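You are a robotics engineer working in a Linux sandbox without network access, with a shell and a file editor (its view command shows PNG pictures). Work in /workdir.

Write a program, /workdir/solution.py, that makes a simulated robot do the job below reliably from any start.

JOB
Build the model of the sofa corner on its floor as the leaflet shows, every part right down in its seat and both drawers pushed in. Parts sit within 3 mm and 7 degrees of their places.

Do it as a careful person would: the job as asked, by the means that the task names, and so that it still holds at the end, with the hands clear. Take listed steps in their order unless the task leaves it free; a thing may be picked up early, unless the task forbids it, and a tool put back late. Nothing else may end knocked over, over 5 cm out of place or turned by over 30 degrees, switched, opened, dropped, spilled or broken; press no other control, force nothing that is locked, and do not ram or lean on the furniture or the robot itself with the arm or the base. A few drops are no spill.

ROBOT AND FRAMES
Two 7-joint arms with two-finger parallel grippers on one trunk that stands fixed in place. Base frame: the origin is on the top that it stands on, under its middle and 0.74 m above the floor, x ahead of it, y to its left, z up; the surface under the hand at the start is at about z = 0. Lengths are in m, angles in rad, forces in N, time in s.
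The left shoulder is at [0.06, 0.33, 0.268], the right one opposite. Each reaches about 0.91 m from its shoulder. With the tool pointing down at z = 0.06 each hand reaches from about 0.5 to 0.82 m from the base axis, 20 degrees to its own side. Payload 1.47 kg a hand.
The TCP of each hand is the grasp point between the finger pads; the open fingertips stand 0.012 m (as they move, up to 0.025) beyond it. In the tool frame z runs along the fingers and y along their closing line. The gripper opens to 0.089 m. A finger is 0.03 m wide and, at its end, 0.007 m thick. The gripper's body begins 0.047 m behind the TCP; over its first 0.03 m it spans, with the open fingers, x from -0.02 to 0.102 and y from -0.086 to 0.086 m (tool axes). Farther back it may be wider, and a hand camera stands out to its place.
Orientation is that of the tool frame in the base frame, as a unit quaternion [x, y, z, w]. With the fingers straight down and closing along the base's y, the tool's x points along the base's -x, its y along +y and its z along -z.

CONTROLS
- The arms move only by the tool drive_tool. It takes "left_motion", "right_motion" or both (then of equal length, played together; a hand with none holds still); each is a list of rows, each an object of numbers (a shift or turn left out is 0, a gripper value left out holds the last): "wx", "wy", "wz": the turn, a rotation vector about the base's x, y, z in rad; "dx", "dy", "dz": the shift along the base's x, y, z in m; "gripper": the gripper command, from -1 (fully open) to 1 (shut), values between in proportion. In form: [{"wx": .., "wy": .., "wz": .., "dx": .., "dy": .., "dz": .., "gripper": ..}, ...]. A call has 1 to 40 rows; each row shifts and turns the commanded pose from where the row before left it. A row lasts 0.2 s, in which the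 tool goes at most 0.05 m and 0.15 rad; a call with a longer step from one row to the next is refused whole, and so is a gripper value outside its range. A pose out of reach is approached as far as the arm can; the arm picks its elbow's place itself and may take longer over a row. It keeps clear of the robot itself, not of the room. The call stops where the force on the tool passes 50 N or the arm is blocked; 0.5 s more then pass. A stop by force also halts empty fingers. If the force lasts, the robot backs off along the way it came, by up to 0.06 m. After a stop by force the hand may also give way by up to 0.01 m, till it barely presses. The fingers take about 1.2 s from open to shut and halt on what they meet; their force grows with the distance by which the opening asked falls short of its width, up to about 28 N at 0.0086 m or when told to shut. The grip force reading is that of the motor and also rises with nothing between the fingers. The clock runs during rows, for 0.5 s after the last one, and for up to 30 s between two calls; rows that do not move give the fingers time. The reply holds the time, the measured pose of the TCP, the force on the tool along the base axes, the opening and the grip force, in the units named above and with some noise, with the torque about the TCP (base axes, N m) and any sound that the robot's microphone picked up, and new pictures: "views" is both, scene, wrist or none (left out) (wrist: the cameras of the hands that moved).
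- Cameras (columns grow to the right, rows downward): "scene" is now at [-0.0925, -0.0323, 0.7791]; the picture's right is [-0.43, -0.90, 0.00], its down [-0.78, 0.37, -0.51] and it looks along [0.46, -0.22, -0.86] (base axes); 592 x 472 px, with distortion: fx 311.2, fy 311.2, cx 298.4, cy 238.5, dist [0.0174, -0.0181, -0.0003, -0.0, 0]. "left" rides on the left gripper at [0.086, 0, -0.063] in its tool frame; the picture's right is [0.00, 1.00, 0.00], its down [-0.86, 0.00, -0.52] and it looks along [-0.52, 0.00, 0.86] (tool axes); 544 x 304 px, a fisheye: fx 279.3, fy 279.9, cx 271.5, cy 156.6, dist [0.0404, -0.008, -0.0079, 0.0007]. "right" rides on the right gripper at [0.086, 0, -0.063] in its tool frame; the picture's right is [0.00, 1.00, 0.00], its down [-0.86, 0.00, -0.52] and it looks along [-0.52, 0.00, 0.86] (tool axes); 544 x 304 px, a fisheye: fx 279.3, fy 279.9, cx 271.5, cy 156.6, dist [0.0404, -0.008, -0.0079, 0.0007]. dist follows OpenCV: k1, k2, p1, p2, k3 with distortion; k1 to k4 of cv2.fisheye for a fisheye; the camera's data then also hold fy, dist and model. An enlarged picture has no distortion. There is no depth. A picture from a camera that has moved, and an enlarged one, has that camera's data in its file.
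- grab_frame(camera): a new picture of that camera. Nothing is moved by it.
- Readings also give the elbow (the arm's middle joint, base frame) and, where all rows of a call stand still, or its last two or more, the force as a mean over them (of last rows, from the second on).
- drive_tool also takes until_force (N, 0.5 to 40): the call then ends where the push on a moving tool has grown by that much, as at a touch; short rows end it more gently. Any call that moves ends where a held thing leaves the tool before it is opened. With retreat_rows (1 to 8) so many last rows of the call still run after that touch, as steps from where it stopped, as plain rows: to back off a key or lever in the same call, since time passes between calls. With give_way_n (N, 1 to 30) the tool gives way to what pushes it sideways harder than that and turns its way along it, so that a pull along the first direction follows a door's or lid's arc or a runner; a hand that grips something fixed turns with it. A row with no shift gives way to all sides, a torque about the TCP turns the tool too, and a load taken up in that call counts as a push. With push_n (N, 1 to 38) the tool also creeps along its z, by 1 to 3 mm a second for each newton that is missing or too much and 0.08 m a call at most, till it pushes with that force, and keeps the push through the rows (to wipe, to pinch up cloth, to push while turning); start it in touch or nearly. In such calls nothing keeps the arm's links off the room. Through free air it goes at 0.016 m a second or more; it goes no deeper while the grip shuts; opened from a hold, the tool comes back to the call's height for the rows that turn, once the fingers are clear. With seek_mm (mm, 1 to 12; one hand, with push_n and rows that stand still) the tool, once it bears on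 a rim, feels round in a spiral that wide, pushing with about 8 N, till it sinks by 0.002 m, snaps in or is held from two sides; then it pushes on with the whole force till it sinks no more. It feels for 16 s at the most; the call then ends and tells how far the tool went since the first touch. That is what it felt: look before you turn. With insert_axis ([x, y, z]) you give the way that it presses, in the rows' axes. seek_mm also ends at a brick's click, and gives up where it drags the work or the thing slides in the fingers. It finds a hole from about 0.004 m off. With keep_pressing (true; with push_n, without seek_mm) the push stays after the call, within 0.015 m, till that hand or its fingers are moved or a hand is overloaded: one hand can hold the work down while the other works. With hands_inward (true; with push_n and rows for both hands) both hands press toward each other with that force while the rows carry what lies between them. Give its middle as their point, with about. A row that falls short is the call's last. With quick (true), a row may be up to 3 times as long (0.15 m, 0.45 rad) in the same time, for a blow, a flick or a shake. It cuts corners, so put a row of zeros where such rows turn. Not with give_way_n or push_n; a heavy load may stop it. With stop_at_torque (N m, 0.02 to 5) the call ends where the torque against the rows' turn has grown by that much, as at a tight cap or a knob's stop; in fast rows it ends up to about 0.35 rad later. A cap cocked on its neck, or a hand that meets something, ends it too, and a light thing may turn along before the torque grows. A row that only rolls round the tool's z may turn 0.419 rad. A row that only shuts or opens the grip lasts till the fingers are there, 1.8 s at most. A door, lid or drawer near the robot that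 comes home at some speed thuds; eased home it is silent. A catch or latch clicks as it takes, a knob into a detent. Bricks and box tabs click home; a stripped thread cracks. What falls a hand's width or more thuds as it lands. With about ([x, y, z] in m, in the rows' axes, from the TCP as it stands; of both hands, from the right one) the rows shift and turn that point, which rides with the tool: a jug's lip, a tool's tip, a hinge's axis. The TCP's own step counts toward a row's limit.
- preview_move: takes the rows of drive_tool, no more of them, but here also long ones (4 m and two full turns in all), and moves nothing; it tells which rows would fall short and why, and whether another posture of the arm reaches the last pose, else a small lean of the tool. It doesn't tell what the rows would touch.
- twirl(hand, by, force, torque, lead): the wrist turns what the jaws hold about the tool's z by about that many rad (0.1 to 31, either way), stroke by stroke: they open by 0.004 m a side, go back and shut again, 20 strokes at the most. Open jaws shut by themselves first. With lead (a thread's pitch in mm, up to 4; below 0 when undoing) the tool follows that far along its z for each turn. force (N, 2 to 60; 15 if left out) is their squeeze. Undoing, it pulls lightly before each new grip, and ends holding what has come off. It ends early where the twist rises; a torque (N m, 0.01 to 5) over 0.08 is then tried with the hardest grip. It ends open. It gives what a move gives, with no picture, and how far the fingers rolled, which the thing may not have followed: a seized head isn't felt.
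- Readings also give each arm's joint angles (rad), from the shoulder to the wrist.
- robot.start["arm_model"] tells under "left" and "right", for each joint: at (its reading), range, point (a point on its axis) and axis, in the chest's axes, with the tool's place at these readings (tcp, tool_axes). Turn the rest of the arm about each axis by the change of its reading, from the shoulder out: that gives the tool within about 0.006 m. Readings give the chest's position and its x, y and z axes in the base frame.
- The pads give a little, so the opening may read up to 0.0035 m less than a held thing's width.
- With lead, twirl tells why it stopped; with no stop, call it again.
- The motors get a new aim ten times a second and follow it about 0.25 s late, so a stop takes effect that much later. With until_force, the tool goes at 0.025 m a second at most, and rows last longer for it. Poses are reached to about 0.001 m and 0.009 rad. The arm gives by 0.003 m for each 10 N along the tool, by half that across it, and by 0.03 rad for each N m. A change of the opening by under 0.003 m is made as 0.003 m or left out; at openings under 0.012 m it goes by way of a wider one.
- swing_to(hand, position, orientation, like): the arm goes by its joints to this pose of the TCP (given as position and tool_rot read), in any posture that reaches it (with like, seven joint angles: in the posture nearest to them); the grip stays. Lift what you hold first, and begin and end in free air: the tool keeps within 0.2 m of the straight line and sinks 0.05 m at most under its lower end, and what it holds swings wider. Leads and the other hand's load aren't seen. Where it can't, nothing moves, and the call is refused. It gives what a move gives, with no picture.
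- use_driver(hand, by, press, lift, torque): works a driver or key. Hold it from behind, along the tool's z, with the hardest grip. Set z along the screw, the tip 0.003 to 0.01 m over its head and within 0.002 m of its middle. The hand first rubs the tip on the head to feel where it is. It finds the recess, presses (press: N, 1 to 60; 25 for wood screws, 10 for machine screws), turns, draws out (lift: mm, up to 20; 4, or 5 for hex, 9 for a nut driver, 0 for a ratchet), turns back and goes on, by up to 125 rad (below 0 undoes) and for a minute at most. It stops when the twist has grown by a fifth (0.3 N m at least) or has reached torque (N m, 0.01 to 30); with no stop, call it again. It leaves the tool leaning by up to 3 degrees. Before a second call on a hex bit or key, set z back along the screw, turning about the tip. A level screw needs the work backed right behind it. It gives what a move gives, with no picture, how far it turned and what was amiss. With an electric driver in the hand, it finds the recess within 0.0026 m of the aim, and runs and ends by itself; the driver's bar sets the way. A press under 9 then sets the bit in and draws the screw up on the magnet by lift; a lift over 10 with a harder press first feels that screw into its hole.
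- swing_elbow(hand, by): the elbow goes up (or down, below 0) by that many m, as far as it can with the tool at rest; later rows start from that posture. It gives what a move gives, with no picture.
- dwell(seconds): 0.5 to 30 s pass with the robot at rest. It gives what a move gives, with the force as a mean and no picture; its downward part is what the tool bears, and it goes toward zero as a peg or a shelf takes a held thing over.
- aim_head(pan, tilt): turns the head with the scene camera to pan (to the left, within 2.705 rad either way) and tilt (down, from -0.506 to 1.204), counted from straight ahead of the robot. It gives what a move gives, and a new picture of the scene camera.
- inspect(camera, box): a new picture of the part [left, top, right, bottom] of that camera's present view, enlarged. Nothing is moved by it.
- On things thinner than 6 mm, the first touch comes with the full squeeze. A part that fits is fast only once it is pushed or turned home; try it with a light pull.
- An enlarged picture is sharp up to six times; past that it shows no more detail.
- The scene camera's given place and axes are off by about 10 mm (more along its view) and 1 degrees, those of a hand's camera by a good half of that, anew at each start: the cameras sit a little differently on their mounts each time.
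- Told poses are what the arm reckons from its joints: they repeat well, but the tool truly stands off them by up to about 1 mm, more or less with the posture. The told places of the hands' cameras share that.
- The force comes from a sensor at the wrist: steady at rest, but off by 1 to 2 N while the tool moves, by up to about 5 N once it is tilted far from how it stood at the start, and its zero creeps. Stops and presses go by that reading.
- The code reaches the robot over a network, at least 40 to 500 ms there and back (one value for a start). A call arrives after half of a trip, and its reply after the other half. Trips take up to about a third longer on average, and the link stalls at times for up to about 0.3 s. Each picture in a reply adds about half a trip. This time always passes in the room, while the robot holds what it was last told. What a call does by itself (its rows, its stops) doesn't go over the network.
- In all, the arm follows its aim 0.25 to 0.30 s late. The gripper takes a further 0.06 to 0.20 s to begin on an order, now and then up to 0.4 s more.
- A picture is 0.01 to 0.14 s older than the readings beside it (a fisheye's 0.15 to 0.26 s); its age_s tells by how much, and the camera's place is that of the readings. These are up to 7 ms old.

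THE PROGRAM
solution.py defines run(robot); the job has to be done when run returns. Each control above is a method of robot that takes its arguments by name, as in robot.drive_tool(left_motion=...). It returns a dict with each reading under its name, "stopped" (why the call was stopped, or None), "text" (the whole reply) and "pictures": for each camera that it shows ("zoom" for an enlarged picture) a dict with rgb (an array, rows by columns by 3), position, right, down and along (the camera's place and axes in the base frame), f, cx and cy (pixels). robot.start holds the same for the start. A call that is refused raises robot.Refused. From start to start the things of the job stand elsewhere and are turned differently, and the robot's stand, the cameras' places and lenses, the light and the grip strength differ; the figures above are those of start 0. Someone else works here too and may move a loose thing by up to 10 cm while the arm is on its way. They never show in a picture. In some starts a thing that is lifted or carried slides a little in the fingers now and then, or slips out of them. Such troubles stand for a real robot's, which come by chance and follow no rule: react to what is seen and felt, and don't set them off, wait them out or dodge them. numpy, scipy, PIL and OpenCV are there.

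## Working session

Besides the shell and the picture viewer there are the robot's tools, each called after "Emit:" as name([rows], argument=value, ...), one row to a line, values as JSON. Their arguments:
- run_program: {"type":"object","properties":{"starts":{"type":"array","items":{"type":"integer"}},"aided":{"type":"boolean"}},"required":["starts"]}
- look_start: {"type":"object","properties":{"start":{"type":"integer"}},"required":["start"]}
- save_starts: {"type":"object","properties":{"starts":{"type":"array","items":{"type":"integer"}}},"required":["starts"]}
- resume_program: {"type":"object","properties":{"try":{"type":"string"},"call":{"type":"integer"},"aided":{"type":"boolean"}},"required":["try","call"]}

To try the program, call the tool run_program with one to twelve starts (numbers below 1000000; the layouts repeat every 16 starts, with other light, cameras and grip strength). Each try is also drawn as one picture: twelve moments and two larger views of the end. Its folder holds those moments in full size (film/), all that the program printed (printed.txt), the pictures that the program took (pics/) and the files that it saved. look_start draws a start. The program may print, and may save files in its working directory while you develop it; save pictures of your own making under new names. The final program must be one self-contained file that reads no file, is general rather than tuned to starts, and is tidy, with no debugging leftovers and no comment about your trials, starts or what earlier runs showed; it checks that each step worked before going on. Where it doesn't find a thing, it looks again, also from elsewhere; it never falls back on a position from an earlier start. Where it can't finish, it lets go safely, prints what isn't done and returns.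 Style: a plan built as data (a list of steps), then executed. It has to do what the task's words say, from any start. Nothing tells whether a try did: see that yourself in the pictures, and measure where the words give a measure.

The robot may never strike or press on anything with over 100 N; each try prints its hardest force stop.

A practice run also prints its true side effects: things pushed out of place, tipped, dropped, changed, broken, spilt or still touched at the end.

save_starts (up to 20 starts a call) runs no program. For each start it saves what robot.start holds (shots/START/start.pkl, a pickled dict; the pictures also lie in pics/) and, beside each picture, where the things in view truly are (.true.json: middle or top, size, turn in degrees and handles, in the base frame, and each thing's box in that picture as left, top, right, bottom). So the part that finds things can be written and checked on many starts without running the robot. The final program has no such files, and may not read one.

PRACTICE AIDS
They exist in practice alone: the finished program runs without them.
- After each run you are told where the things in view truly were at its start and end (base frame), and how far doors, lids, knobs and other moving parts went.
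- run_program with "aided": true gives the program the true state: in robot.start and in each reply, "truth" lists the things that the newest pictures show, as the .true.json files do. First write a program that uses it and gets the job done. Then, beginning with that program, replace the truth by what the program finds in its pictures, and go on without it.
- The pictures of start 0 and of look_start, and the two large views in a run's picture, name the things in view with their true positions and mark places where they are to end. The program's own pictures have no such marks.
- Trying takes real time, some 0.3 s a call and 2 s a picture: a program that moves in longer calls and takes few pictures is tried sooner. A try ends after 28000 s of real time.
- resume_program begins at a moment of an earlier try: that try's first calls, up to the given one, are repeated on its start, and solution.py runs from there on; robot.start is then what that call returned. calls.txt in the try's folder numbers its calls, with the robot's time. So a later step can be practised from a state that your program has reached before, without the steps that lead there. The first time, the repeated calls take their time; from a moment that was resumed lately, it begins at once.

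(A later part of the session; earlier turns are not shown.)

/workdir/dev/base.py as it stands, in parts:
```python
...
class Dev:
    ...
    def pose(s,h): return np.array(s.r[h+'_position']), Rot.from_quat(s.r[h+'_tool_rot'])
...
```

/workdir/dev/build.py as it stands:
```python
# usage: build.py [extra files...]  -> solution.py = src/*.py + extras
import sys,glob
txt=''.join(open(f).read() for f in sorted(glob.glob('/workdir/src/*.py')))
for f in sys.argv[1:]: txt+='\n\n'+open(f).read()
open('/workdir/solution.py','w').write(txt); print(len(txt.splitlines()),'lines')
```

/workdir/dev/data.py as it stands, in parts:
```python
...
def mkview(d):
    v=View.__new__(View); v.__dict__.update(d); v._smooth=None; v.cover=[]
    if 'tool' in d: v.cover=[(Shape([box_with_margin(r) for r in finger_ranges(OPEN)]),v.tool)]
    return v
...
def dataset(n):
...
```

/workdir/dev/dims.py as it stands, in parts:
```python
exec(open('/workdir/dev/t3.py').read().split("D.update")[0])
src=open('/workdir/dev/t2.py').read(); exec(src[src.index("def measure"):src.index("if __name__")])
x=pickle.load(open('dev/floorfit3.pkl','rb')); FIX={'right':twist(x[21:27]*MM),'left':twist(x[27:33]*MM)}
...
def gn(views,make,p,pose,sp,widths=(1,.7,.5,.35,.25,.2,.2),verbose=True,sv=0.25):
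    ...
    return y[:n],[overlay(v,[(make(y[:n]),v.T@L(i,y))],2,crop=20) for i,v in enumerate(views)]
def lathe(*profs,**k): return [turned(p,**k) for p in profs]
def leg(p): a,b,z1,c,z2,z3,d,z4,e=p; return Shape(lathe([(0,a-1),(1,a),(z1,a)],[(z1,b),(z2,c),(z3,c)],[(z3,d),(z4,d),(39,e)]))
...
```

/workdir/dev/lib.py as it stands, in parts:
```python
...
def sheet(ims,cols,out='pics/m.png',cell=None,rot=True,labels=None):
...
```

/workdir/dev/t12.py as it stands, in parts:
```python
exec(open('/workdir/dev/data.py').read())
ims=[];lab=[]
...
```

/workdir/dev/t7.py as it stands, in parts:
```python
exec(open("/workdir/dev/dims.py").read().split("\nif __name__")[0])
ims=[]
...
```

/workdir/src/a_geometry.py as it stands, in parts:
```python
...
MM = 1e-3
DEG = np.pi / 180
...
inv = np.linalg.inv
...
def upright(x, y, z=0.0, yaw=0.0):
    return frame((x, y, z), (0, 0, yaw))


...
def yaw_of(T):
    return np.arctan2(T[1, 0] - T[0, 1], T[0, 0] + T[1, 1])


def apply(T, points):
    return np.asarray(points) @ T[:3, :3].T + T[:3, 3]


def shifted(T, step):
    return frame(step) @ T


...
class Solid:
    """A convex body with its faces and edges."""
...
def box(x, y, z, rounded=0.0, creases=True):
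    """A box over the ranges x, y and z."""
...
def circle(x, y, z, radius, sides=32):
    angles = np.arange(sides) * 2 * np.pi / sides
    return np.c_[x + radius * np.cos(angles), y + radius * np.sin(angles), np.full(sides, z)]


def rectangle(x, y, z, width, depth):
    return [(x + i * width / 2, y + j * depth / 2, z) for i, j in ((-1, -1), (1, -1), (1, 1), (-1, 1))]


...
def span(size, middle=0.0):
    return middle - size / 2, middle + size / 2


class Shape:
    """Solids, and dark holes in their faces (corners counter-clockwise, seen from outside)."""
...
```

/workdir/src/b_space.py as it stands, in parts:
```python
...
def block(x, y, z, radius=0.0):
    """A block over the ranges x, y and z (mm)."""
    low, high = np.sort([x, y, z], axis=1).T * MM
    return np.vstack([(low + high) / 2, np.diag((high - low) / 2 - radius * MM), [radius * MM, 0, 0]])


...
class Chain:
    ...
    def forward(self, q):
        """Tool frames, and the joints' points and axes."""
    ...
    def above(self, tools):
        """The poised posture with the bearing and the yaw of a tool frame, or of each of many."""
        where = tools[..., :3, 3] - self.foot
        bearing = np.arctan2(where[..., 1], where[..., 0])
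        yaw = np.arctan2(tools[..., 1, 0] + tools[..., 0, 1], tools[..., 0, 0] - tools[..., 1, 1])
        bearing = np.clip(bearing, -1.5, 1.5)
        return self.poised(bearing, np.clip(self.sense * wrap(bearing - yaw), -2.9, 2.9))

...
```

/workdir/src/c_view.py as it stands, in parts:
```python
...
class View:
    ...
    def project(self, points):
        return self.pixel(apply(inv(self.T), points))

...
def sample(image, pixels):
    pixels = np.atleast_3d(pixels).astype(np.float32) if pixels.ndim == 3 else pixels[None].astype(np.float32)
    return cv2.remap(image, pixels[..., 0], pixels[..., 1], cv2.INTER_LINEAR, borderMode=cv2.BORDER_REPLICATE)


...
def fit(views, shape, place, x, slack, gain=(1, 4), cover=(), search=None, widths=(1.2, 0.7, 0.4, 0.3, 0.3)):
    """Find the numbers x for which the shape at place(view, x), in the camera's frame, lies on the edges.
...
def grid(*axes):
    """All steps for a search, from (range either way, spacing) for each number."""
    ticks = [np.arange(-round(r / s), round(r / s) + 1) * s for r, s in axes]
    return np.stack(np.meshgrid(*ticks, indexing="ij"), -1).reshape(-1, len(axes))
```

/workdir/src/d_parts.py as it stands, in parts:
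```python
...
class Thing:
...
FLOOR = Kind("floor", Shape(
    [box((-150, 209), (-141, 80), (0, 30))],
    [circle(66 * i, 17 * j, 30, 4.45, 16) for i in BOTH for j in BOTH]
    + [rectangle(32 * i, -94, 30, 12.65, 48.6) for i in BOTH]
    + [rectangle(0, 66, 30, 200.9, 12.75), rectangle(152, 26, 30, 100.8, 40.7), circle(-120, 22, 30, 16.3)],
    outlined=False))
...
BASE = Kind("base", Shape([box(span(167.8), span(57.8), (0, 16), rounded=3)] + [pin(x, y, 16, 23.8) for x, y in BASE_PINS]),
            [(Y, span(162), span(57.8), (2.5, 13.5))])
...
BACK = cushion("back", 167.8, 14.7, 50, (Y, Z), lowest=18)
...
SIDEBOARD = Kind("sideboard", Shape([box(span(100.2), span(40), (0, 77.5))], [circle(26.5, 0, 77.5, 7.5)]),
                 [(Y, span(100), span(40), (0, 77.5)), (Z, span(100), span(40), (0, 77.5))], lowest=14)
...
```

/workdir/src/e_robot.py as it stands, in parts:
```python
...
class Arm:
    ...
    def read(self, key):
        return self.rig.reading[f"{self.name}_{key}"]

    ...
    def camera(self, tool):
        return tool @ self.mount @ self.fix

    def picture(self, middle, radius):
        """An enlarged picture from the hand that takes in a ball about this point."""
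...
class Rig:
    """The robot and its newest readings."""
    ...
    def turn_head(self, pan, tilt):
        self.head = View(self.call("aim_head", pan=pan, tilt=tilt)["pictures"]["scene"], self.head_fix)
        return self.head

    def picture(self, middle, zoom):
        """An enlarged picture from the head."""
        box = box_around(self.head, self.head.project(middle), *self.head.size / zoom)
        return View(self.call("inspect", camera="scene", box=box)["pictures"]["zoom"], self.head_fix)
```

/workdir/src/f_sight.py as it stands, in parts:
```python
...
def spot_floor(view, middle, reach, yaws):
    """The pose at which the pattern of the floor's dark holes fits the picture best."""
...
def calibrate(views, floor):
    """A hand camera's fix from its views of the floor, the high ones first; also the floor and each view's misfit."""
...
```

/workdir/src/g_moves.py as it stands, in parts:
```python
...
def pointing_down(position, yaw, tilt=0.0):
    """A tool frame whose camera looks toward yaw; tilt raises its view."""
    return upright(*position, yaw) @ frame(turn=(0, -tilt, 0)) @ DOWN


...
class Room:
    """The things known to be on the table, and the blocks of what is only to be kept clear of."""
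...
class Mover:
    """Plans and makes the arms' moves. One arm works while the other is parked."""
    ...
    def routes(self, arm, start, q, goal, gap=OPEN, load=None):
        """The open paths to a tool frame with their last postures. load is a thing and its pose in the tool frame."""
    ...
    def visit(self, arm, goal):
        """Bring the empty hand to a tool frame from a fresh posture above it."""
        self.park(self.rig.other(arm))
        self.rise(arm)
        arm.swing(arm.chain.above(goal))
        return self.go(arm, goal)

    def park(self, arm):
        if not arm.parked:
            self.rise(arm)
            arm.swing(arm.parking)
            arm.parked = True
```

View /workdir/pics/m.png

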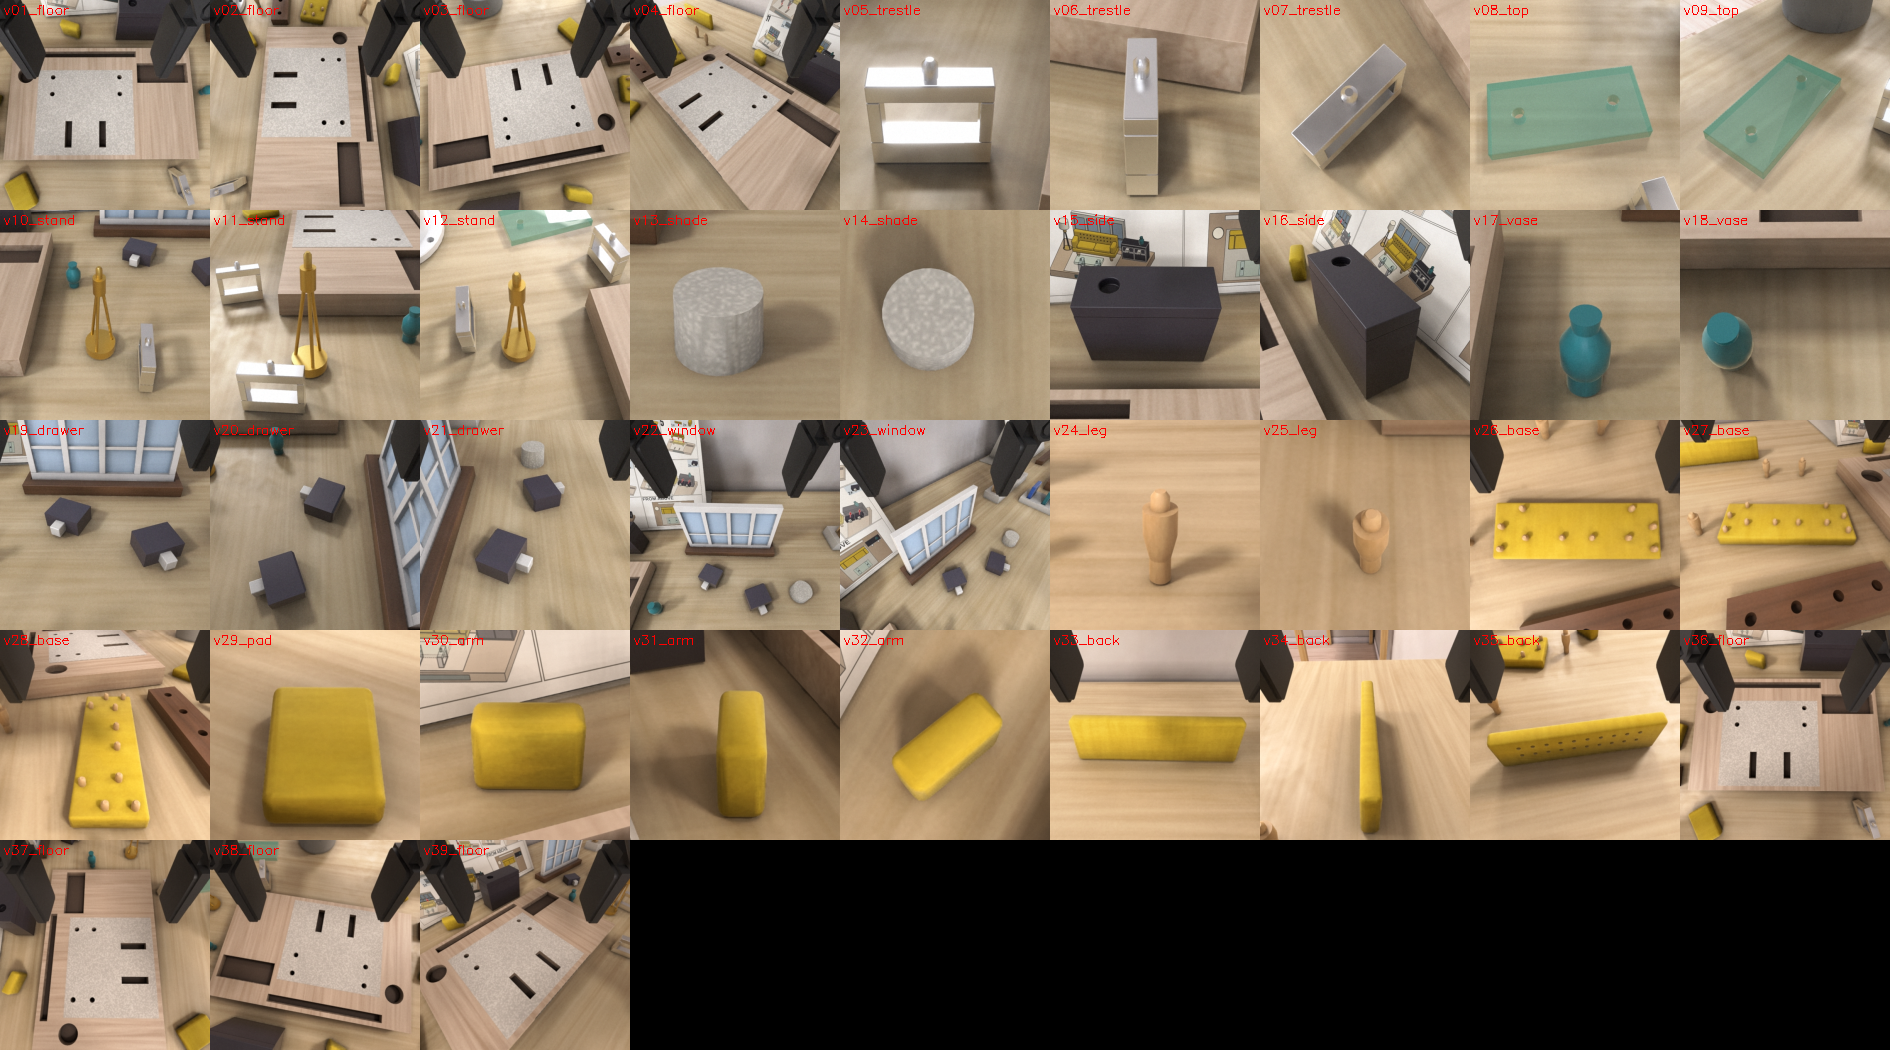

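```bash
cd /workdir && python - <<'E'
exec(open('dev/data.py').read())
for n in (7,3):
    o=dataset(n)
    for t in o['things']:
        if t.kind in(SIDEBOARD,BASE,BACK): print(n,t.kind.name,t.pose[:2,3].round(3),round(yaw_of(t.pose)/DEG))
o=dataset(7); sheet([o['scene'][i].rgb[...,::-1] for i in (9,12)],2,rot=False)
E
```

```text
7 base [0.31 0.25] -105
7 back [0.54 0.29] -142
7 sideboard [ 0.39 -0.33] -100
3 base [0.29 0.26] -96
3 back [0.48 0.12] 94
3 sideboard [ 0.59 -0.37] -85
```

View /workdir/pics/m.png

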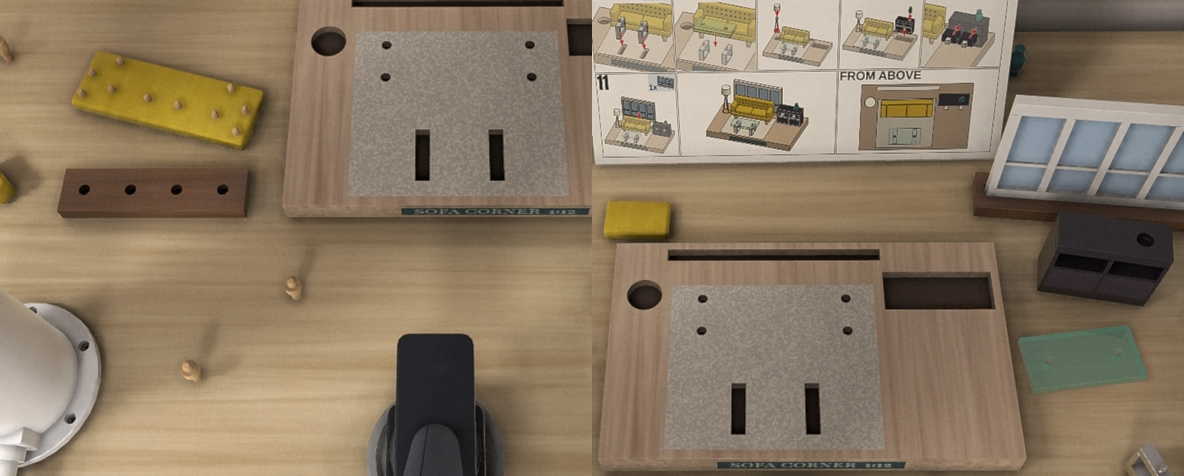

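```bash
cd /workdir && cat > dev/x4.py <<'E'
import pickle
def run(robot):
    rig=Rig(robot); room=Room(); mv=Mover(rig,room); out={}
    for a in rig.arms: mv.park(a)
    v=rig.turn_head(0.0,1.04)
    F=spot_floor(v,(0.33,0),np.array([0.25,0.55]),np.arange(0,360,3)*DEG); F=upright(F[0,3],F[1,3],0,yaw_of(F))
    room.things.append(Thing(FLOOR,F))
    room.fixtures+= [block((455,800),(-1500,1500),(0,150)),block((560,800),(-1500,1500),(0,270)),block((0,500),(-1500,1500),(0,60))]
    looks={'left':[('rack',(0.215,0.23,0.02),0.11,d,yaw,tilt) for d,yaw,tilt in((0.25,0.3,0.0),(0.25,-1.3,0.2),(0.25,2.6,0.2))]+[('back',(0.54,0.29,0.025),0.1,0.33,-0.7,0.2),('leaf',(0.55,0.0,0.05),1,0.4,0.0,0.2),('leaf',(0.55,0.1,0.05),1,0.36,-1.2,0.3)],
           'right':[('side',(0.39,-0.33,0.04),0.07,0.2,yaw,tilt) for yaw,tilt in((-0.17,0.45),(0.5,0.4),(-0.8,0.4),(-0.17,0.1))]+[('win',(0.47,-0.33,0.04),0.15,0.33,yaw,tilt) for yaw,tilt in((-1.5,0.2),(0.9,0.2),(0,0.2))]}
    for a in rig.arms:
        side=np.sign(a.chain.foot[1]); V=[]
        for k,(x,z,yaw) in enumerate([(-70,220,-2.4),(20,230,-0.3),(90,220,1.8),(30,130,0.8),(-20,130,-1.3)]):
            for dx,dy in((0,0),(-50*side,20),(-100*side,40)):
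                T=pointing_down(apply(F,np.array((dx+x*side,dy-20,z))*MM),side*yaw)
                q=a.chain.above(T)
                if k==0 and not mv.routes(a,a.chain.forward(q)[0][0],q,T): continue
                if (mv.go if k else mv.visit)(a,T): break
            else: print('no cal',a.name,k); continue
            V.append(a.picture(apply(a.camera(a.tool),(0,0,.4)),1))
        a.fix,F,res=calibrate(V,F)
        for i,(n,p,r,d,yaw,tilt) in enumerate(looks[a.name]):
            T=pointing_down((0,0,0),yaw,tilt); T=shifted(T,p-apply(a.camera(T),(0,0,d)))
            try: ok=mv.visit(a,T)
            except Trouble as e: print(e); ok=False
            if not ok: print('no',n,i); continue
            v=a.picture(p,r); out[n,i]={k:x for k,x in v.__dict__.items() if k not in('cover','_smooth')}
    out['F']=F
    pickle.dump(out,open('close.pkl','wb'))
E
python dev/build.py dev/x4.py
```

```text
1017 lines
```

Emit:
run_program(starts=[7], aided=true)

```text
start 7: the program ran to its end; ended at 233 s after 106 calls; force stops 0; side effects: none; picture: runs/016_start7/film.png
truly, at the start (base frame, m): model sofa leg middle [0.132, 0.116, 0.02], turned -154.0 degrees; model sofa leg middle [0.066, 0.191, 0.02], turned -37.0 degrees; model sofa leg middle [0.361, 0.408, 0.02], turned 96.0 degrees; model sofa leg middle [0.291, 0.448, 0.02], turned -87.0 degrees; model sofa base middle [0.312, 0.247, 0.012], turned -105.0 degrees; model seat pad middle [0.472, 0.45, 0.007], turned -102.0 degrees; model armrest middle [0.23, 0.389, 0.016], turned 135.0 degrees; model seat pad middle [0.464, 0.115, 0.007], turned 88.0 degrees; model armrest middle [0.361, 0.475, 0.016], turned 30.0 degrees; model sofa back middle [0.541, 0.295, 0.025], turned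 -142.0 degrees; model table trestle middle [0.128, -0.142, 0.025], turned -92.0 degrees; model table trestle middle [0.185, -0.335, 0.025], turned -69.0 degrees; model table top middle [0.307, -0.302, 0.005], turned -83.0 degrees; model lamp stand middle [0.1, -0.427, 0.056], turned -54.0 degrees; model lampshade middle [0.254, -0.481, 0.014], turned -132.0 degrees; model sideboard middle [0.394, -0.325, 0.039], turned -100.0 degrees
truly, at the end (base frame, m): model sofa leg middle [0.132, 0.116, 0.02], turned -154.0 degrees; model sofa leg middle [0.066, 0.191, 0.02], turned -37.0 degrees; model sofa leg middle [0.361, 0.408, 0.02], turned 96.0 degrees; model sofa leg middle [0.291, 0.448, 0.02], turned -87.0 degrees; model sofa base middle [0.312, 0.247, 0.012], turned -105.0 degrees; model seat pad middle [0.472, 0.45, 0.007], turned -102.0 degrees; model armrest middle [0.23, 0.389, 0.016], turned 135.0 degrees; model seat pad middle [0.464, 0.115, 0.007], turned 88.0 degrees; model armrest middle [0.361, 0.475, 0.016], turned 30.0 degrees; model sofa back middle [0.541, 0.295, 0.025], turned -142.0 degrees; model table trestle middle [0.128, -0.142, 0.025], turned -92.0 degrees; model table trestle middle [0.185, -0.335, 0.025], turned -69.0 degrees; model table top middle [0.307, -0.302, 0.005], turned -83.0 degrees; model lampshade middle [0.254, -0.481, 0.014], turned -132.0 degrees; model sideboard middle [0.394, -0.325, 0.039], turned -100.0 degrees; model drawer middle [0.349, -0.449, 0.01], turned -81.0 degrees
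no rack 1
no side 0
no side 1
```

```bash
cd /workdir && rm -f pics/m.png; python - <<'E'
exec(open('dev/data.py').read())
o=pickle.load(open('runs/016_start7/close.pkl','rb')); F=o.pop('F')
sheet([d['rgb'][...,::-1] for d in o.values()],5,cell=380,labels=list(o))
E
```

```text
(no output)
```

View /workdir/pics/m.png

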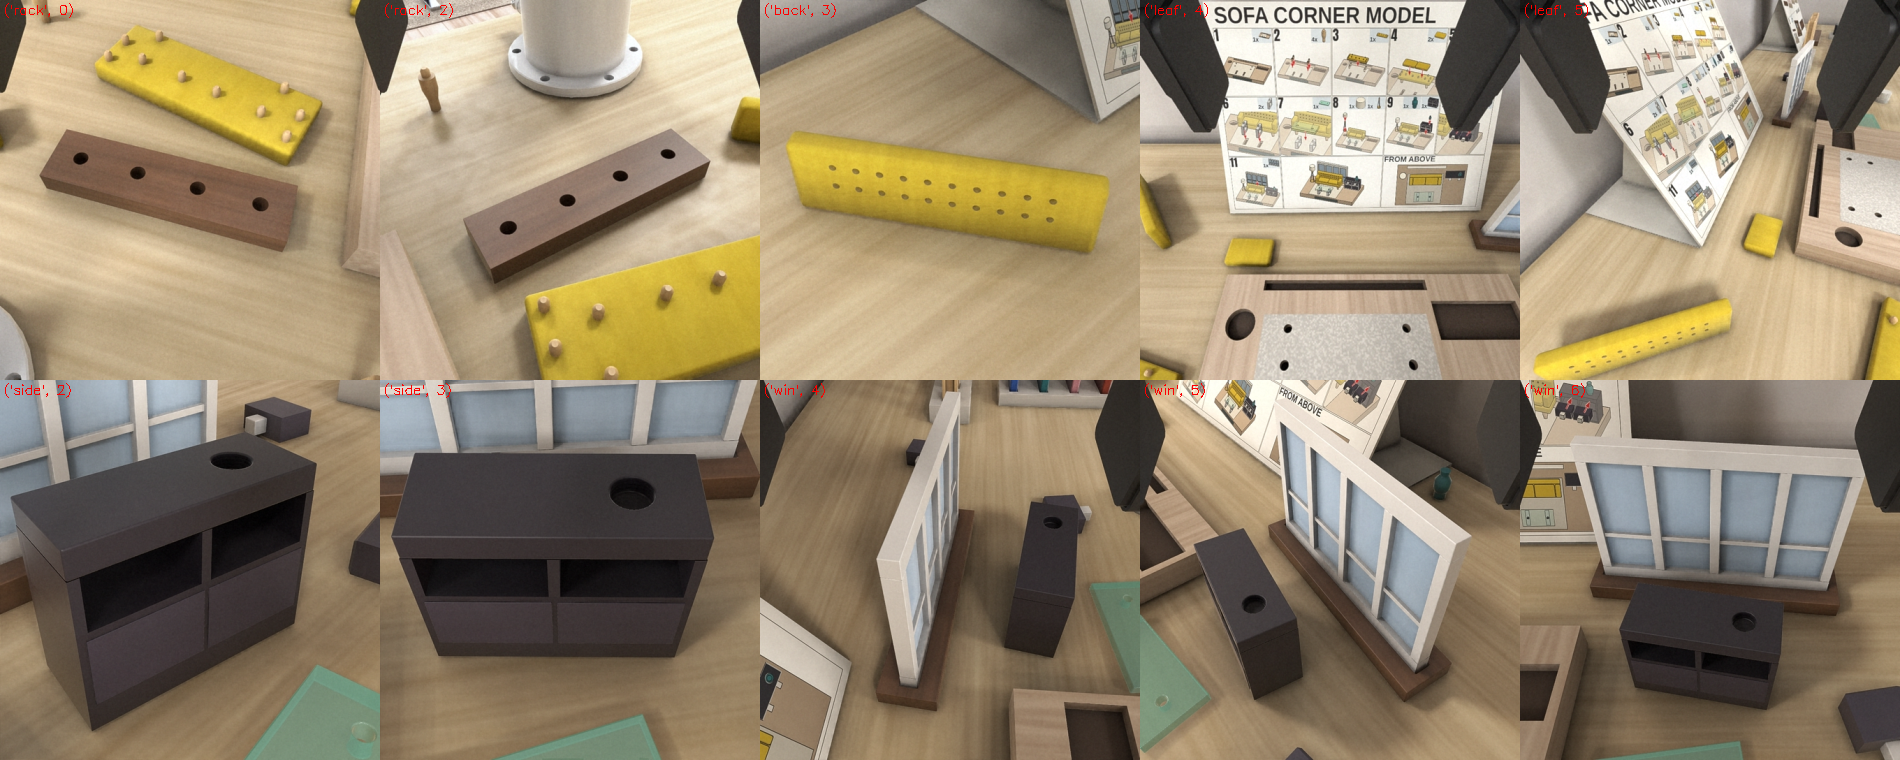

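```bash
cd /workdir && cat > dev/gn.py <<'E'
exec(open('/workdir/dev/data.py').read())
_src=open('/workdir/dev/t2.py').read(); exec(_src[_src.index("def measure"):_src.index("if __name__")])
_src=open('/workdir/dev/dims.py').read(); exec(_src[_src.index("def gn"):_src.index("def lathe")])
def rectify(v,T,ax,r0,r1,fixed,cell):
    a,b=np.meshgrid(np.arange(*r0,cell),np.arange(*r1,cell)); P=np.full(a.shape+(3,),float(fixed)); P[...,ax[0]]=a; P[...,ax[1]]=b
    return sample(v.rgb,v.project(apply(T,P*MM)))
E
cat > dev/s9.py <<'E'
exec(open('/workdir/dev/gn.py').read())
o=pickle.load(open('runs/016_start7/close.pkl','rb')); F=o.pop('F'); V={k:mkview(d) for k,d in o.items()}
def pose(views,shape,T,r=0.012,a=0.15):
    f=fit(views,shape,lambda v,x:inv(v.T)@T@upright(x[0],x[1],0,x[2]),np.zeros(3),[0.02,0.02,0.3],search=(grid((r,0.001),(r,0.001),(a,0.015)),r*1.5+0.01,0.001)); print(round(f.match,2),end=' ')
    return T@upright(f.x[0],f.x[1],0,f.x[2])
ims=[]
vs=[V['side',2],V['side',3]]; T=pose(vs,SIDEBOARD.shape,upright(.394,-.325,0,-100*DEG))
def side(p): return Shape([box(span(p[0]),span(p[1]),(0,p[2]))],[circle(p[3],0,p[2],p[4])]+[[(x0,-p[1]/2,p[7]),(x1,-p[1]/2,p[7]),(x1,-p[1]/2,p[8]),(x0,-p[1]/2,p[8])] for x0,x1 in((-p[6],-p[5]),(p[5],p[6]))])
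for v in vs: ims.append(rectify(v,T,(0,2),(-55,55),(-5,85),-20,0.2)[::-1,:,::-1]*2)
p,i=gn(vs,side,[100.2,40,77.5,26.5,7.5,2,46,45,66],T,2); ims+=[x[::-1,::-1] for x in i]
vs=[V['back',3],V['leaf',5]]; T=pose(vs,BACK.shape,upright(.541,.295,0,-142*DEG))
ims.append(rectify(vs[0],T,(0,2),(-90,90),(-5,55),-7.35,1/3)[::-1,:,::-1])
g=rectify(vs[0],T,(0,2),(-80,80),(8,44),-7.35,0.1).astype(float).mean(2); m=(cv2.GaussianBlur(g,(0,0),3)<0.85*cv2.GaussianBlur(g,(0,0),40)).astype(np.uint8)
n,_,st,c=cv2.connectedComponentsWithStats(m); print([(round(x/10-80,1),round(z/10+8,1),round((a/np.pi)**.5/10,1)) for (x,z),a in zip(c[1:].tolist(),st[1:,4].tolist()) if a>100])
vs=[V['rack',0],V['rack',2]]
def rack(p): return Shape([box(span(p[0]),span(p[1]),(0,p[2]))],[circle(p[3]*k,0,p[2],p[4],16) for k in(-1.5,-.5,.5,1.5)])
T=pose(vs,rack([160,36,16,40,4.5]),upright(.225,.23,0,-90*DEG),0.025)
p,i=gn(vs,rack,[160,36,16,40,4.5],T,4,widths=(3,2,2,1,.7,.5,.35,.25,.2)); ims+=[x[::-1,::-1] for x in i]; print('rack in floor',(inv(F)@T)[:2,3])
vs=[V['win',4],V['win',5],V['win',6]]
def win(p): return Shape([box(span(p[0]),span(p[1]),(p[5],p[2])),box(span(p[3]),span(p[4]),(0,p[5]))])
T=pose(vs,win([200,12,145.5,220,36,16]),upright(.48,-.335,0,-97*DEG),0.03)
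p,i=gn(vs,win,[200,12,145.5,220,36,16],T,4,widths=(3,2,2,1,.7,.5,.35,.25,.2)); ims+=[x[::-1,::-1] for x in i]
sheet(ims,5,cell=380,rot=False)
E
rm -f pics/m.png; python dev/s9.py
```

```text
0.76 Traceback (most recent call last):
  File "/workdir/dev/s9.py", line 10, in <module>
    p,i=gn(vs,side,[100.2,40,77.5,26.5,7.5,2,46,45,66],T,2); ims+=[x[::-1,::-1] for x in i]
        ~~^^^^^^^^^^^^^^^^^^^^^^^^^^^^^^^^^^^^^^^^^^^^^^^^^
  File "<string>", line 8, in gn
  File "<string>", line 7, in res
  File "<string>", line 7, in dist
NameError: name 'cKDTree' is not defined
```

View /workdir/pics/m.png

```text
The path /workdir/pics/m.png does not exist. Please provide a valid path.
```

```bash
cd /workdir && sed -i '1a from scipy.spatial import cKDTree' dev/gn.py; rm -f pics/m.png; python dev/s9.py
```

```text
0.76 [100.67  40.43  76.61  26.24   7.52   2.08  46.26  44.94  66.37] pose [ 394.72 -325.94] -100.5 res 0.12
0.99 [(-57.8, 24.8, 1.9), (-44.9, 24.8, 1.9), (-32.1, 24.8, 2.0), (-19.2, 24.8, 2.0), (-6.4, 24.9, 1.9), (6.5, 24.9, 1.9), (45.0, 24.8, 1.9), (57.9, 24.9, 1.9), (19.3, 24.9, 2.0), (32.2, 24.9, 1.9), (-57.8, 38.8, 1.9), (-45.0, 38.9, 1.9), (-32.1, 38.9, 2.0), (-19.3, 38.9, 2.0), (-6.4, 38.9, 2.0), (6.5, 38.8, 1.9), (19.4, 38.9, 2.0), (32.2, 38.9, 2.0), (45.0, 39.0, 1.9), (57.9, 39.0, 2.0)]
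0.61 [160.35  40.11  15.82  40.1    4.89] pose [219.55 245.58] -89.9 res 0.09
rack in floor [-0.26 -0.12]
0.59 [200.6   11.24 144.97 220.35  41.48  14.92] pose [ 484.42 -334.43] -95.9 res 0.2
```

View /workdir/pics/m.png

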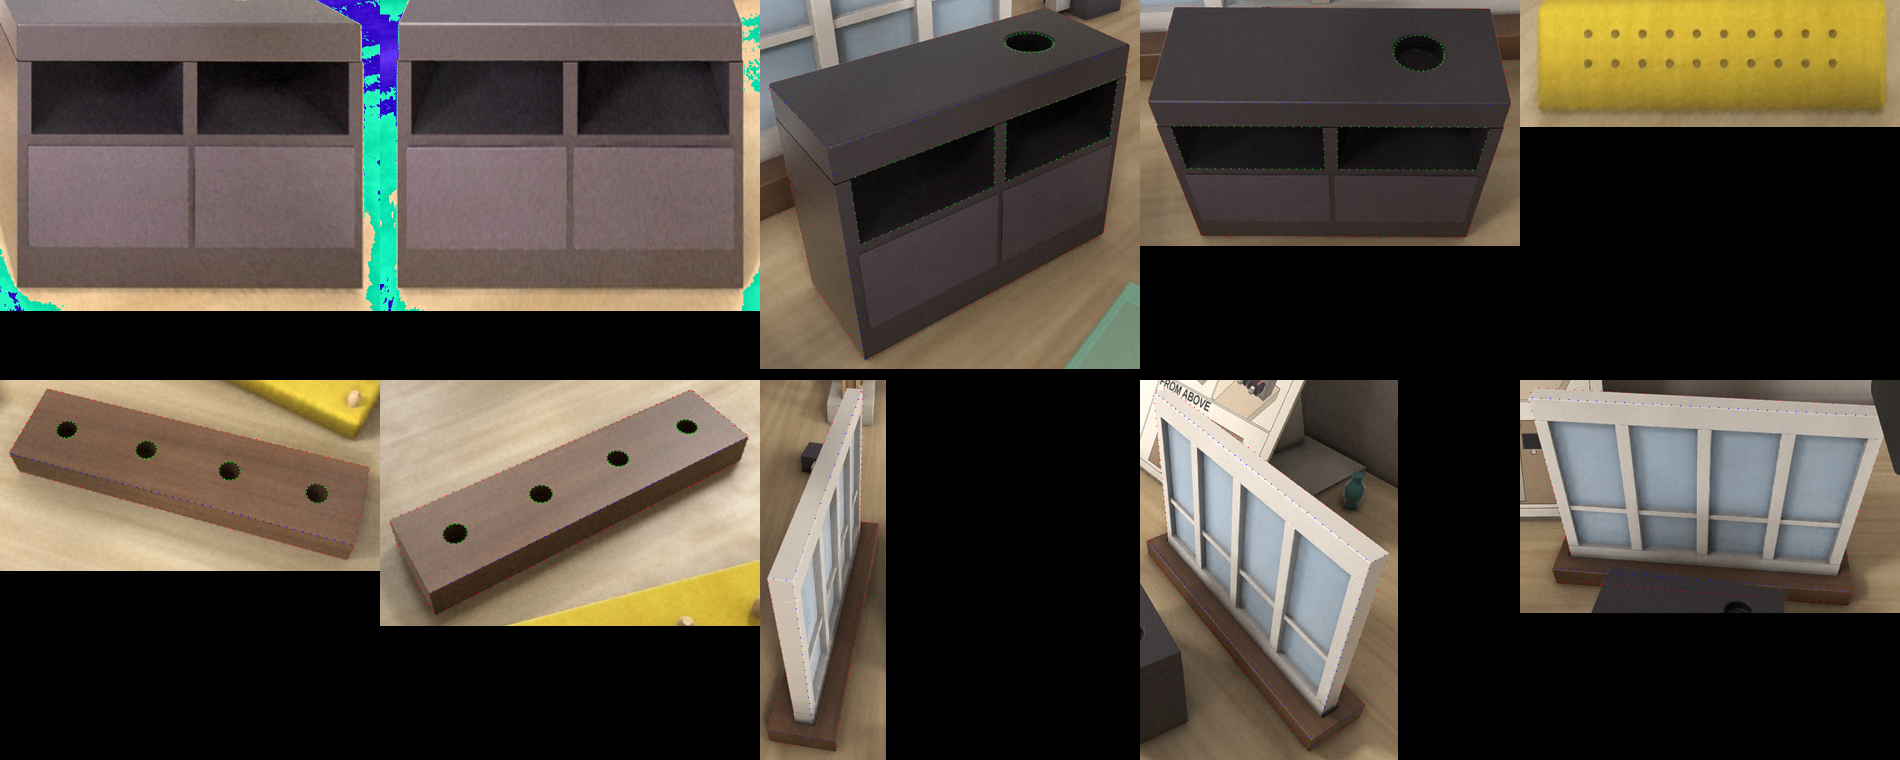

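```bash
cd /workdir && cat > dev/s10.py <<'E'
exec(open('/workdir/dev/gn.py').read())
o=pickle.load(open('runs/016_start7/close.pkl','rb')); F=o.pop('F'); V={k:mkview(d) for k,d in o.items()}
ims=[]
vs=[V['side',2],V['side',3],V['win',5],V['win',6],V['win',4]]; T=upright(.3947,-.3259,0,-100.5*DEG)
def cham(w,d,h,c): return Solid(rectangle(0,0,0,w-2*c,d-2*c)+rectangle(0,0,c,w,d)+rectangle(0,0,h,w,d))
def side(p): return Shape([cham(p[0],p[1],p[2],p[9])],[circle(p[3],0,p[2],p[4])]+[[(x0,-p[1]/2,p[7]),(x1,-p[1]/2,p[7]),(x1,-p[1]/2,p[8]),(x0,-p[1]/2,p[8])] for x0,x1 in((-p[6],-p[5]),(p[5],p[6]))])
p,i=gn(vs,side,[100.2,40,77.5,26.5,7.5,2,46,46,67,1.7],T,1,sv=0.15)
v=vs[0]; px=v.project(apply(T,np.array([-50,-20,0])*MM)).astype(int); ims.append(cv2.resize(v.rgb[max(px[1]-40,0):px[1]+60,px[0]-50:px[0]+50,::-1],None,fx=4,fy=4)[::-1,::-1]*2)
d=dataset(7); vs=[V['leaf',4],V['leaf',5],d['scene'][8],d['scene'][3],d['scene'][12],d['scene'][10]]
def leaf(p):
    w,l,a,t=p; a=a*DEG/10; pts=np.array([(x,y,z) for x in span(w) for y in(0,t) for z in(0,l)]); R=Rotation.from_rotvec((-a,0,0)).as_matrix(); pts=pts@R.T; pts[:,2]-=pts[:,2].min(); return Shape([Solid(pts,False)])
T=upright(.52,.025,0,-90*DEG); S=leaf([420,322,350,4])
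f=fit(vs,S,lambda v,x:inv(v.T)@T@upright(x[0],x[1],0,x[2]),np.zeros(3),[0.05,0.05,0.3],search=(grid((0.03,0.002),(0.03,0.002),(0.06,0.01)),0.06,0.002),widths=(3,2,2)); T=T@upright(f.x[0],f.x[1],0,f.x[2])
p,i=gn(vs,leaf,[420,322,350,4],T,[10,10,30,1],widths=(6,5,4,3,2,2,1,1,.7),sv=1); ims+=i
sheet(ims,4,cell=400,rot=False)
E
rm -f pics/m.png; python dev/s10.py
```

```text
[99.98 40.06 77.33 26.02  7.48  2.07 45.93 45.86 67.14  1.22] pose [ 393.83 -325.27] -100.6 res 0.13
[421.96 329.31 340.82   3.8 ] pose [540.02  25.31] -88.9 res 0.3
```

View /workdir/pics/m.png

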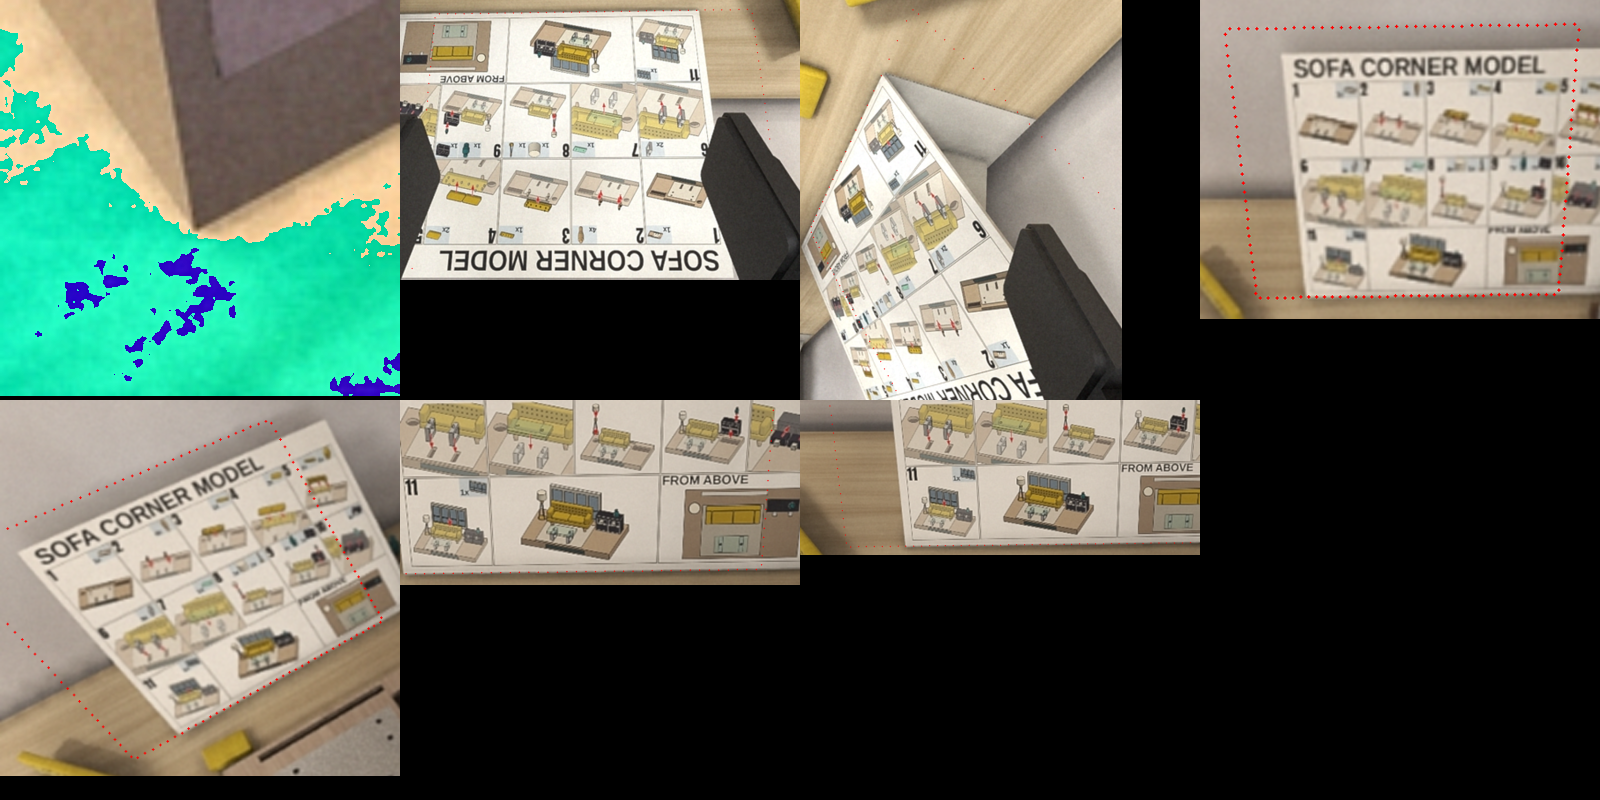

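```bash
cd /workdir && sed -i 's/T=upright(.52,.025,0,-90\*DEG); S=leaf(\[420,322,350,4\])/T=upright(.54,-.06,0,-89*DEG); S=leaf([420,300,300,4])/; s/p,i=gn(vs,leaf,\[420,322,350,4\]/p,i=gn(vs,leaf,[420,300,300,4]/; /^p,i=gn(vs,side/d; /^v=vs\[0\]/d' dev/s10.py; rm -f pics/m.png; python dev/s10.py; python - <<'E'
exec(open('dev/data.py').read())
print(dataset(1)['other'])
E
```

```text
[419.99 297.07 294.04   2.82] pose [538.16 -43.43] -88.9 res 0.23
[{'name': 'model leaflet', 'centre': [0.61, -0.177, 0.133], 'size': [0.42, 0.193, 0.265], 'yaw': -88.0, 'tilt': 0, 'foot_top_z': [0.0, 0.265], 'box': [212, 88, 339, 205]}, {'name': 'model leaflet', 'centre': [0.61, -0.177, 0.133], 'size': [0.42, 0.193, 0.265], 'yaw': -88.0, 'tilt': 0, 'foot_top_z': [0.0, 0.265], 'box': [192, 41, 576, 320]}, {'name': 'model leaflet', 'centre': [0.61, -0.177, 0.133], 'size': [0.42, 0.193, 0.265], 'yaw': -88.0, 'tilt': 0, 'foot_top_z': [0.0, 0.265], 'box': [-23, 106, 331, 374]}]
```

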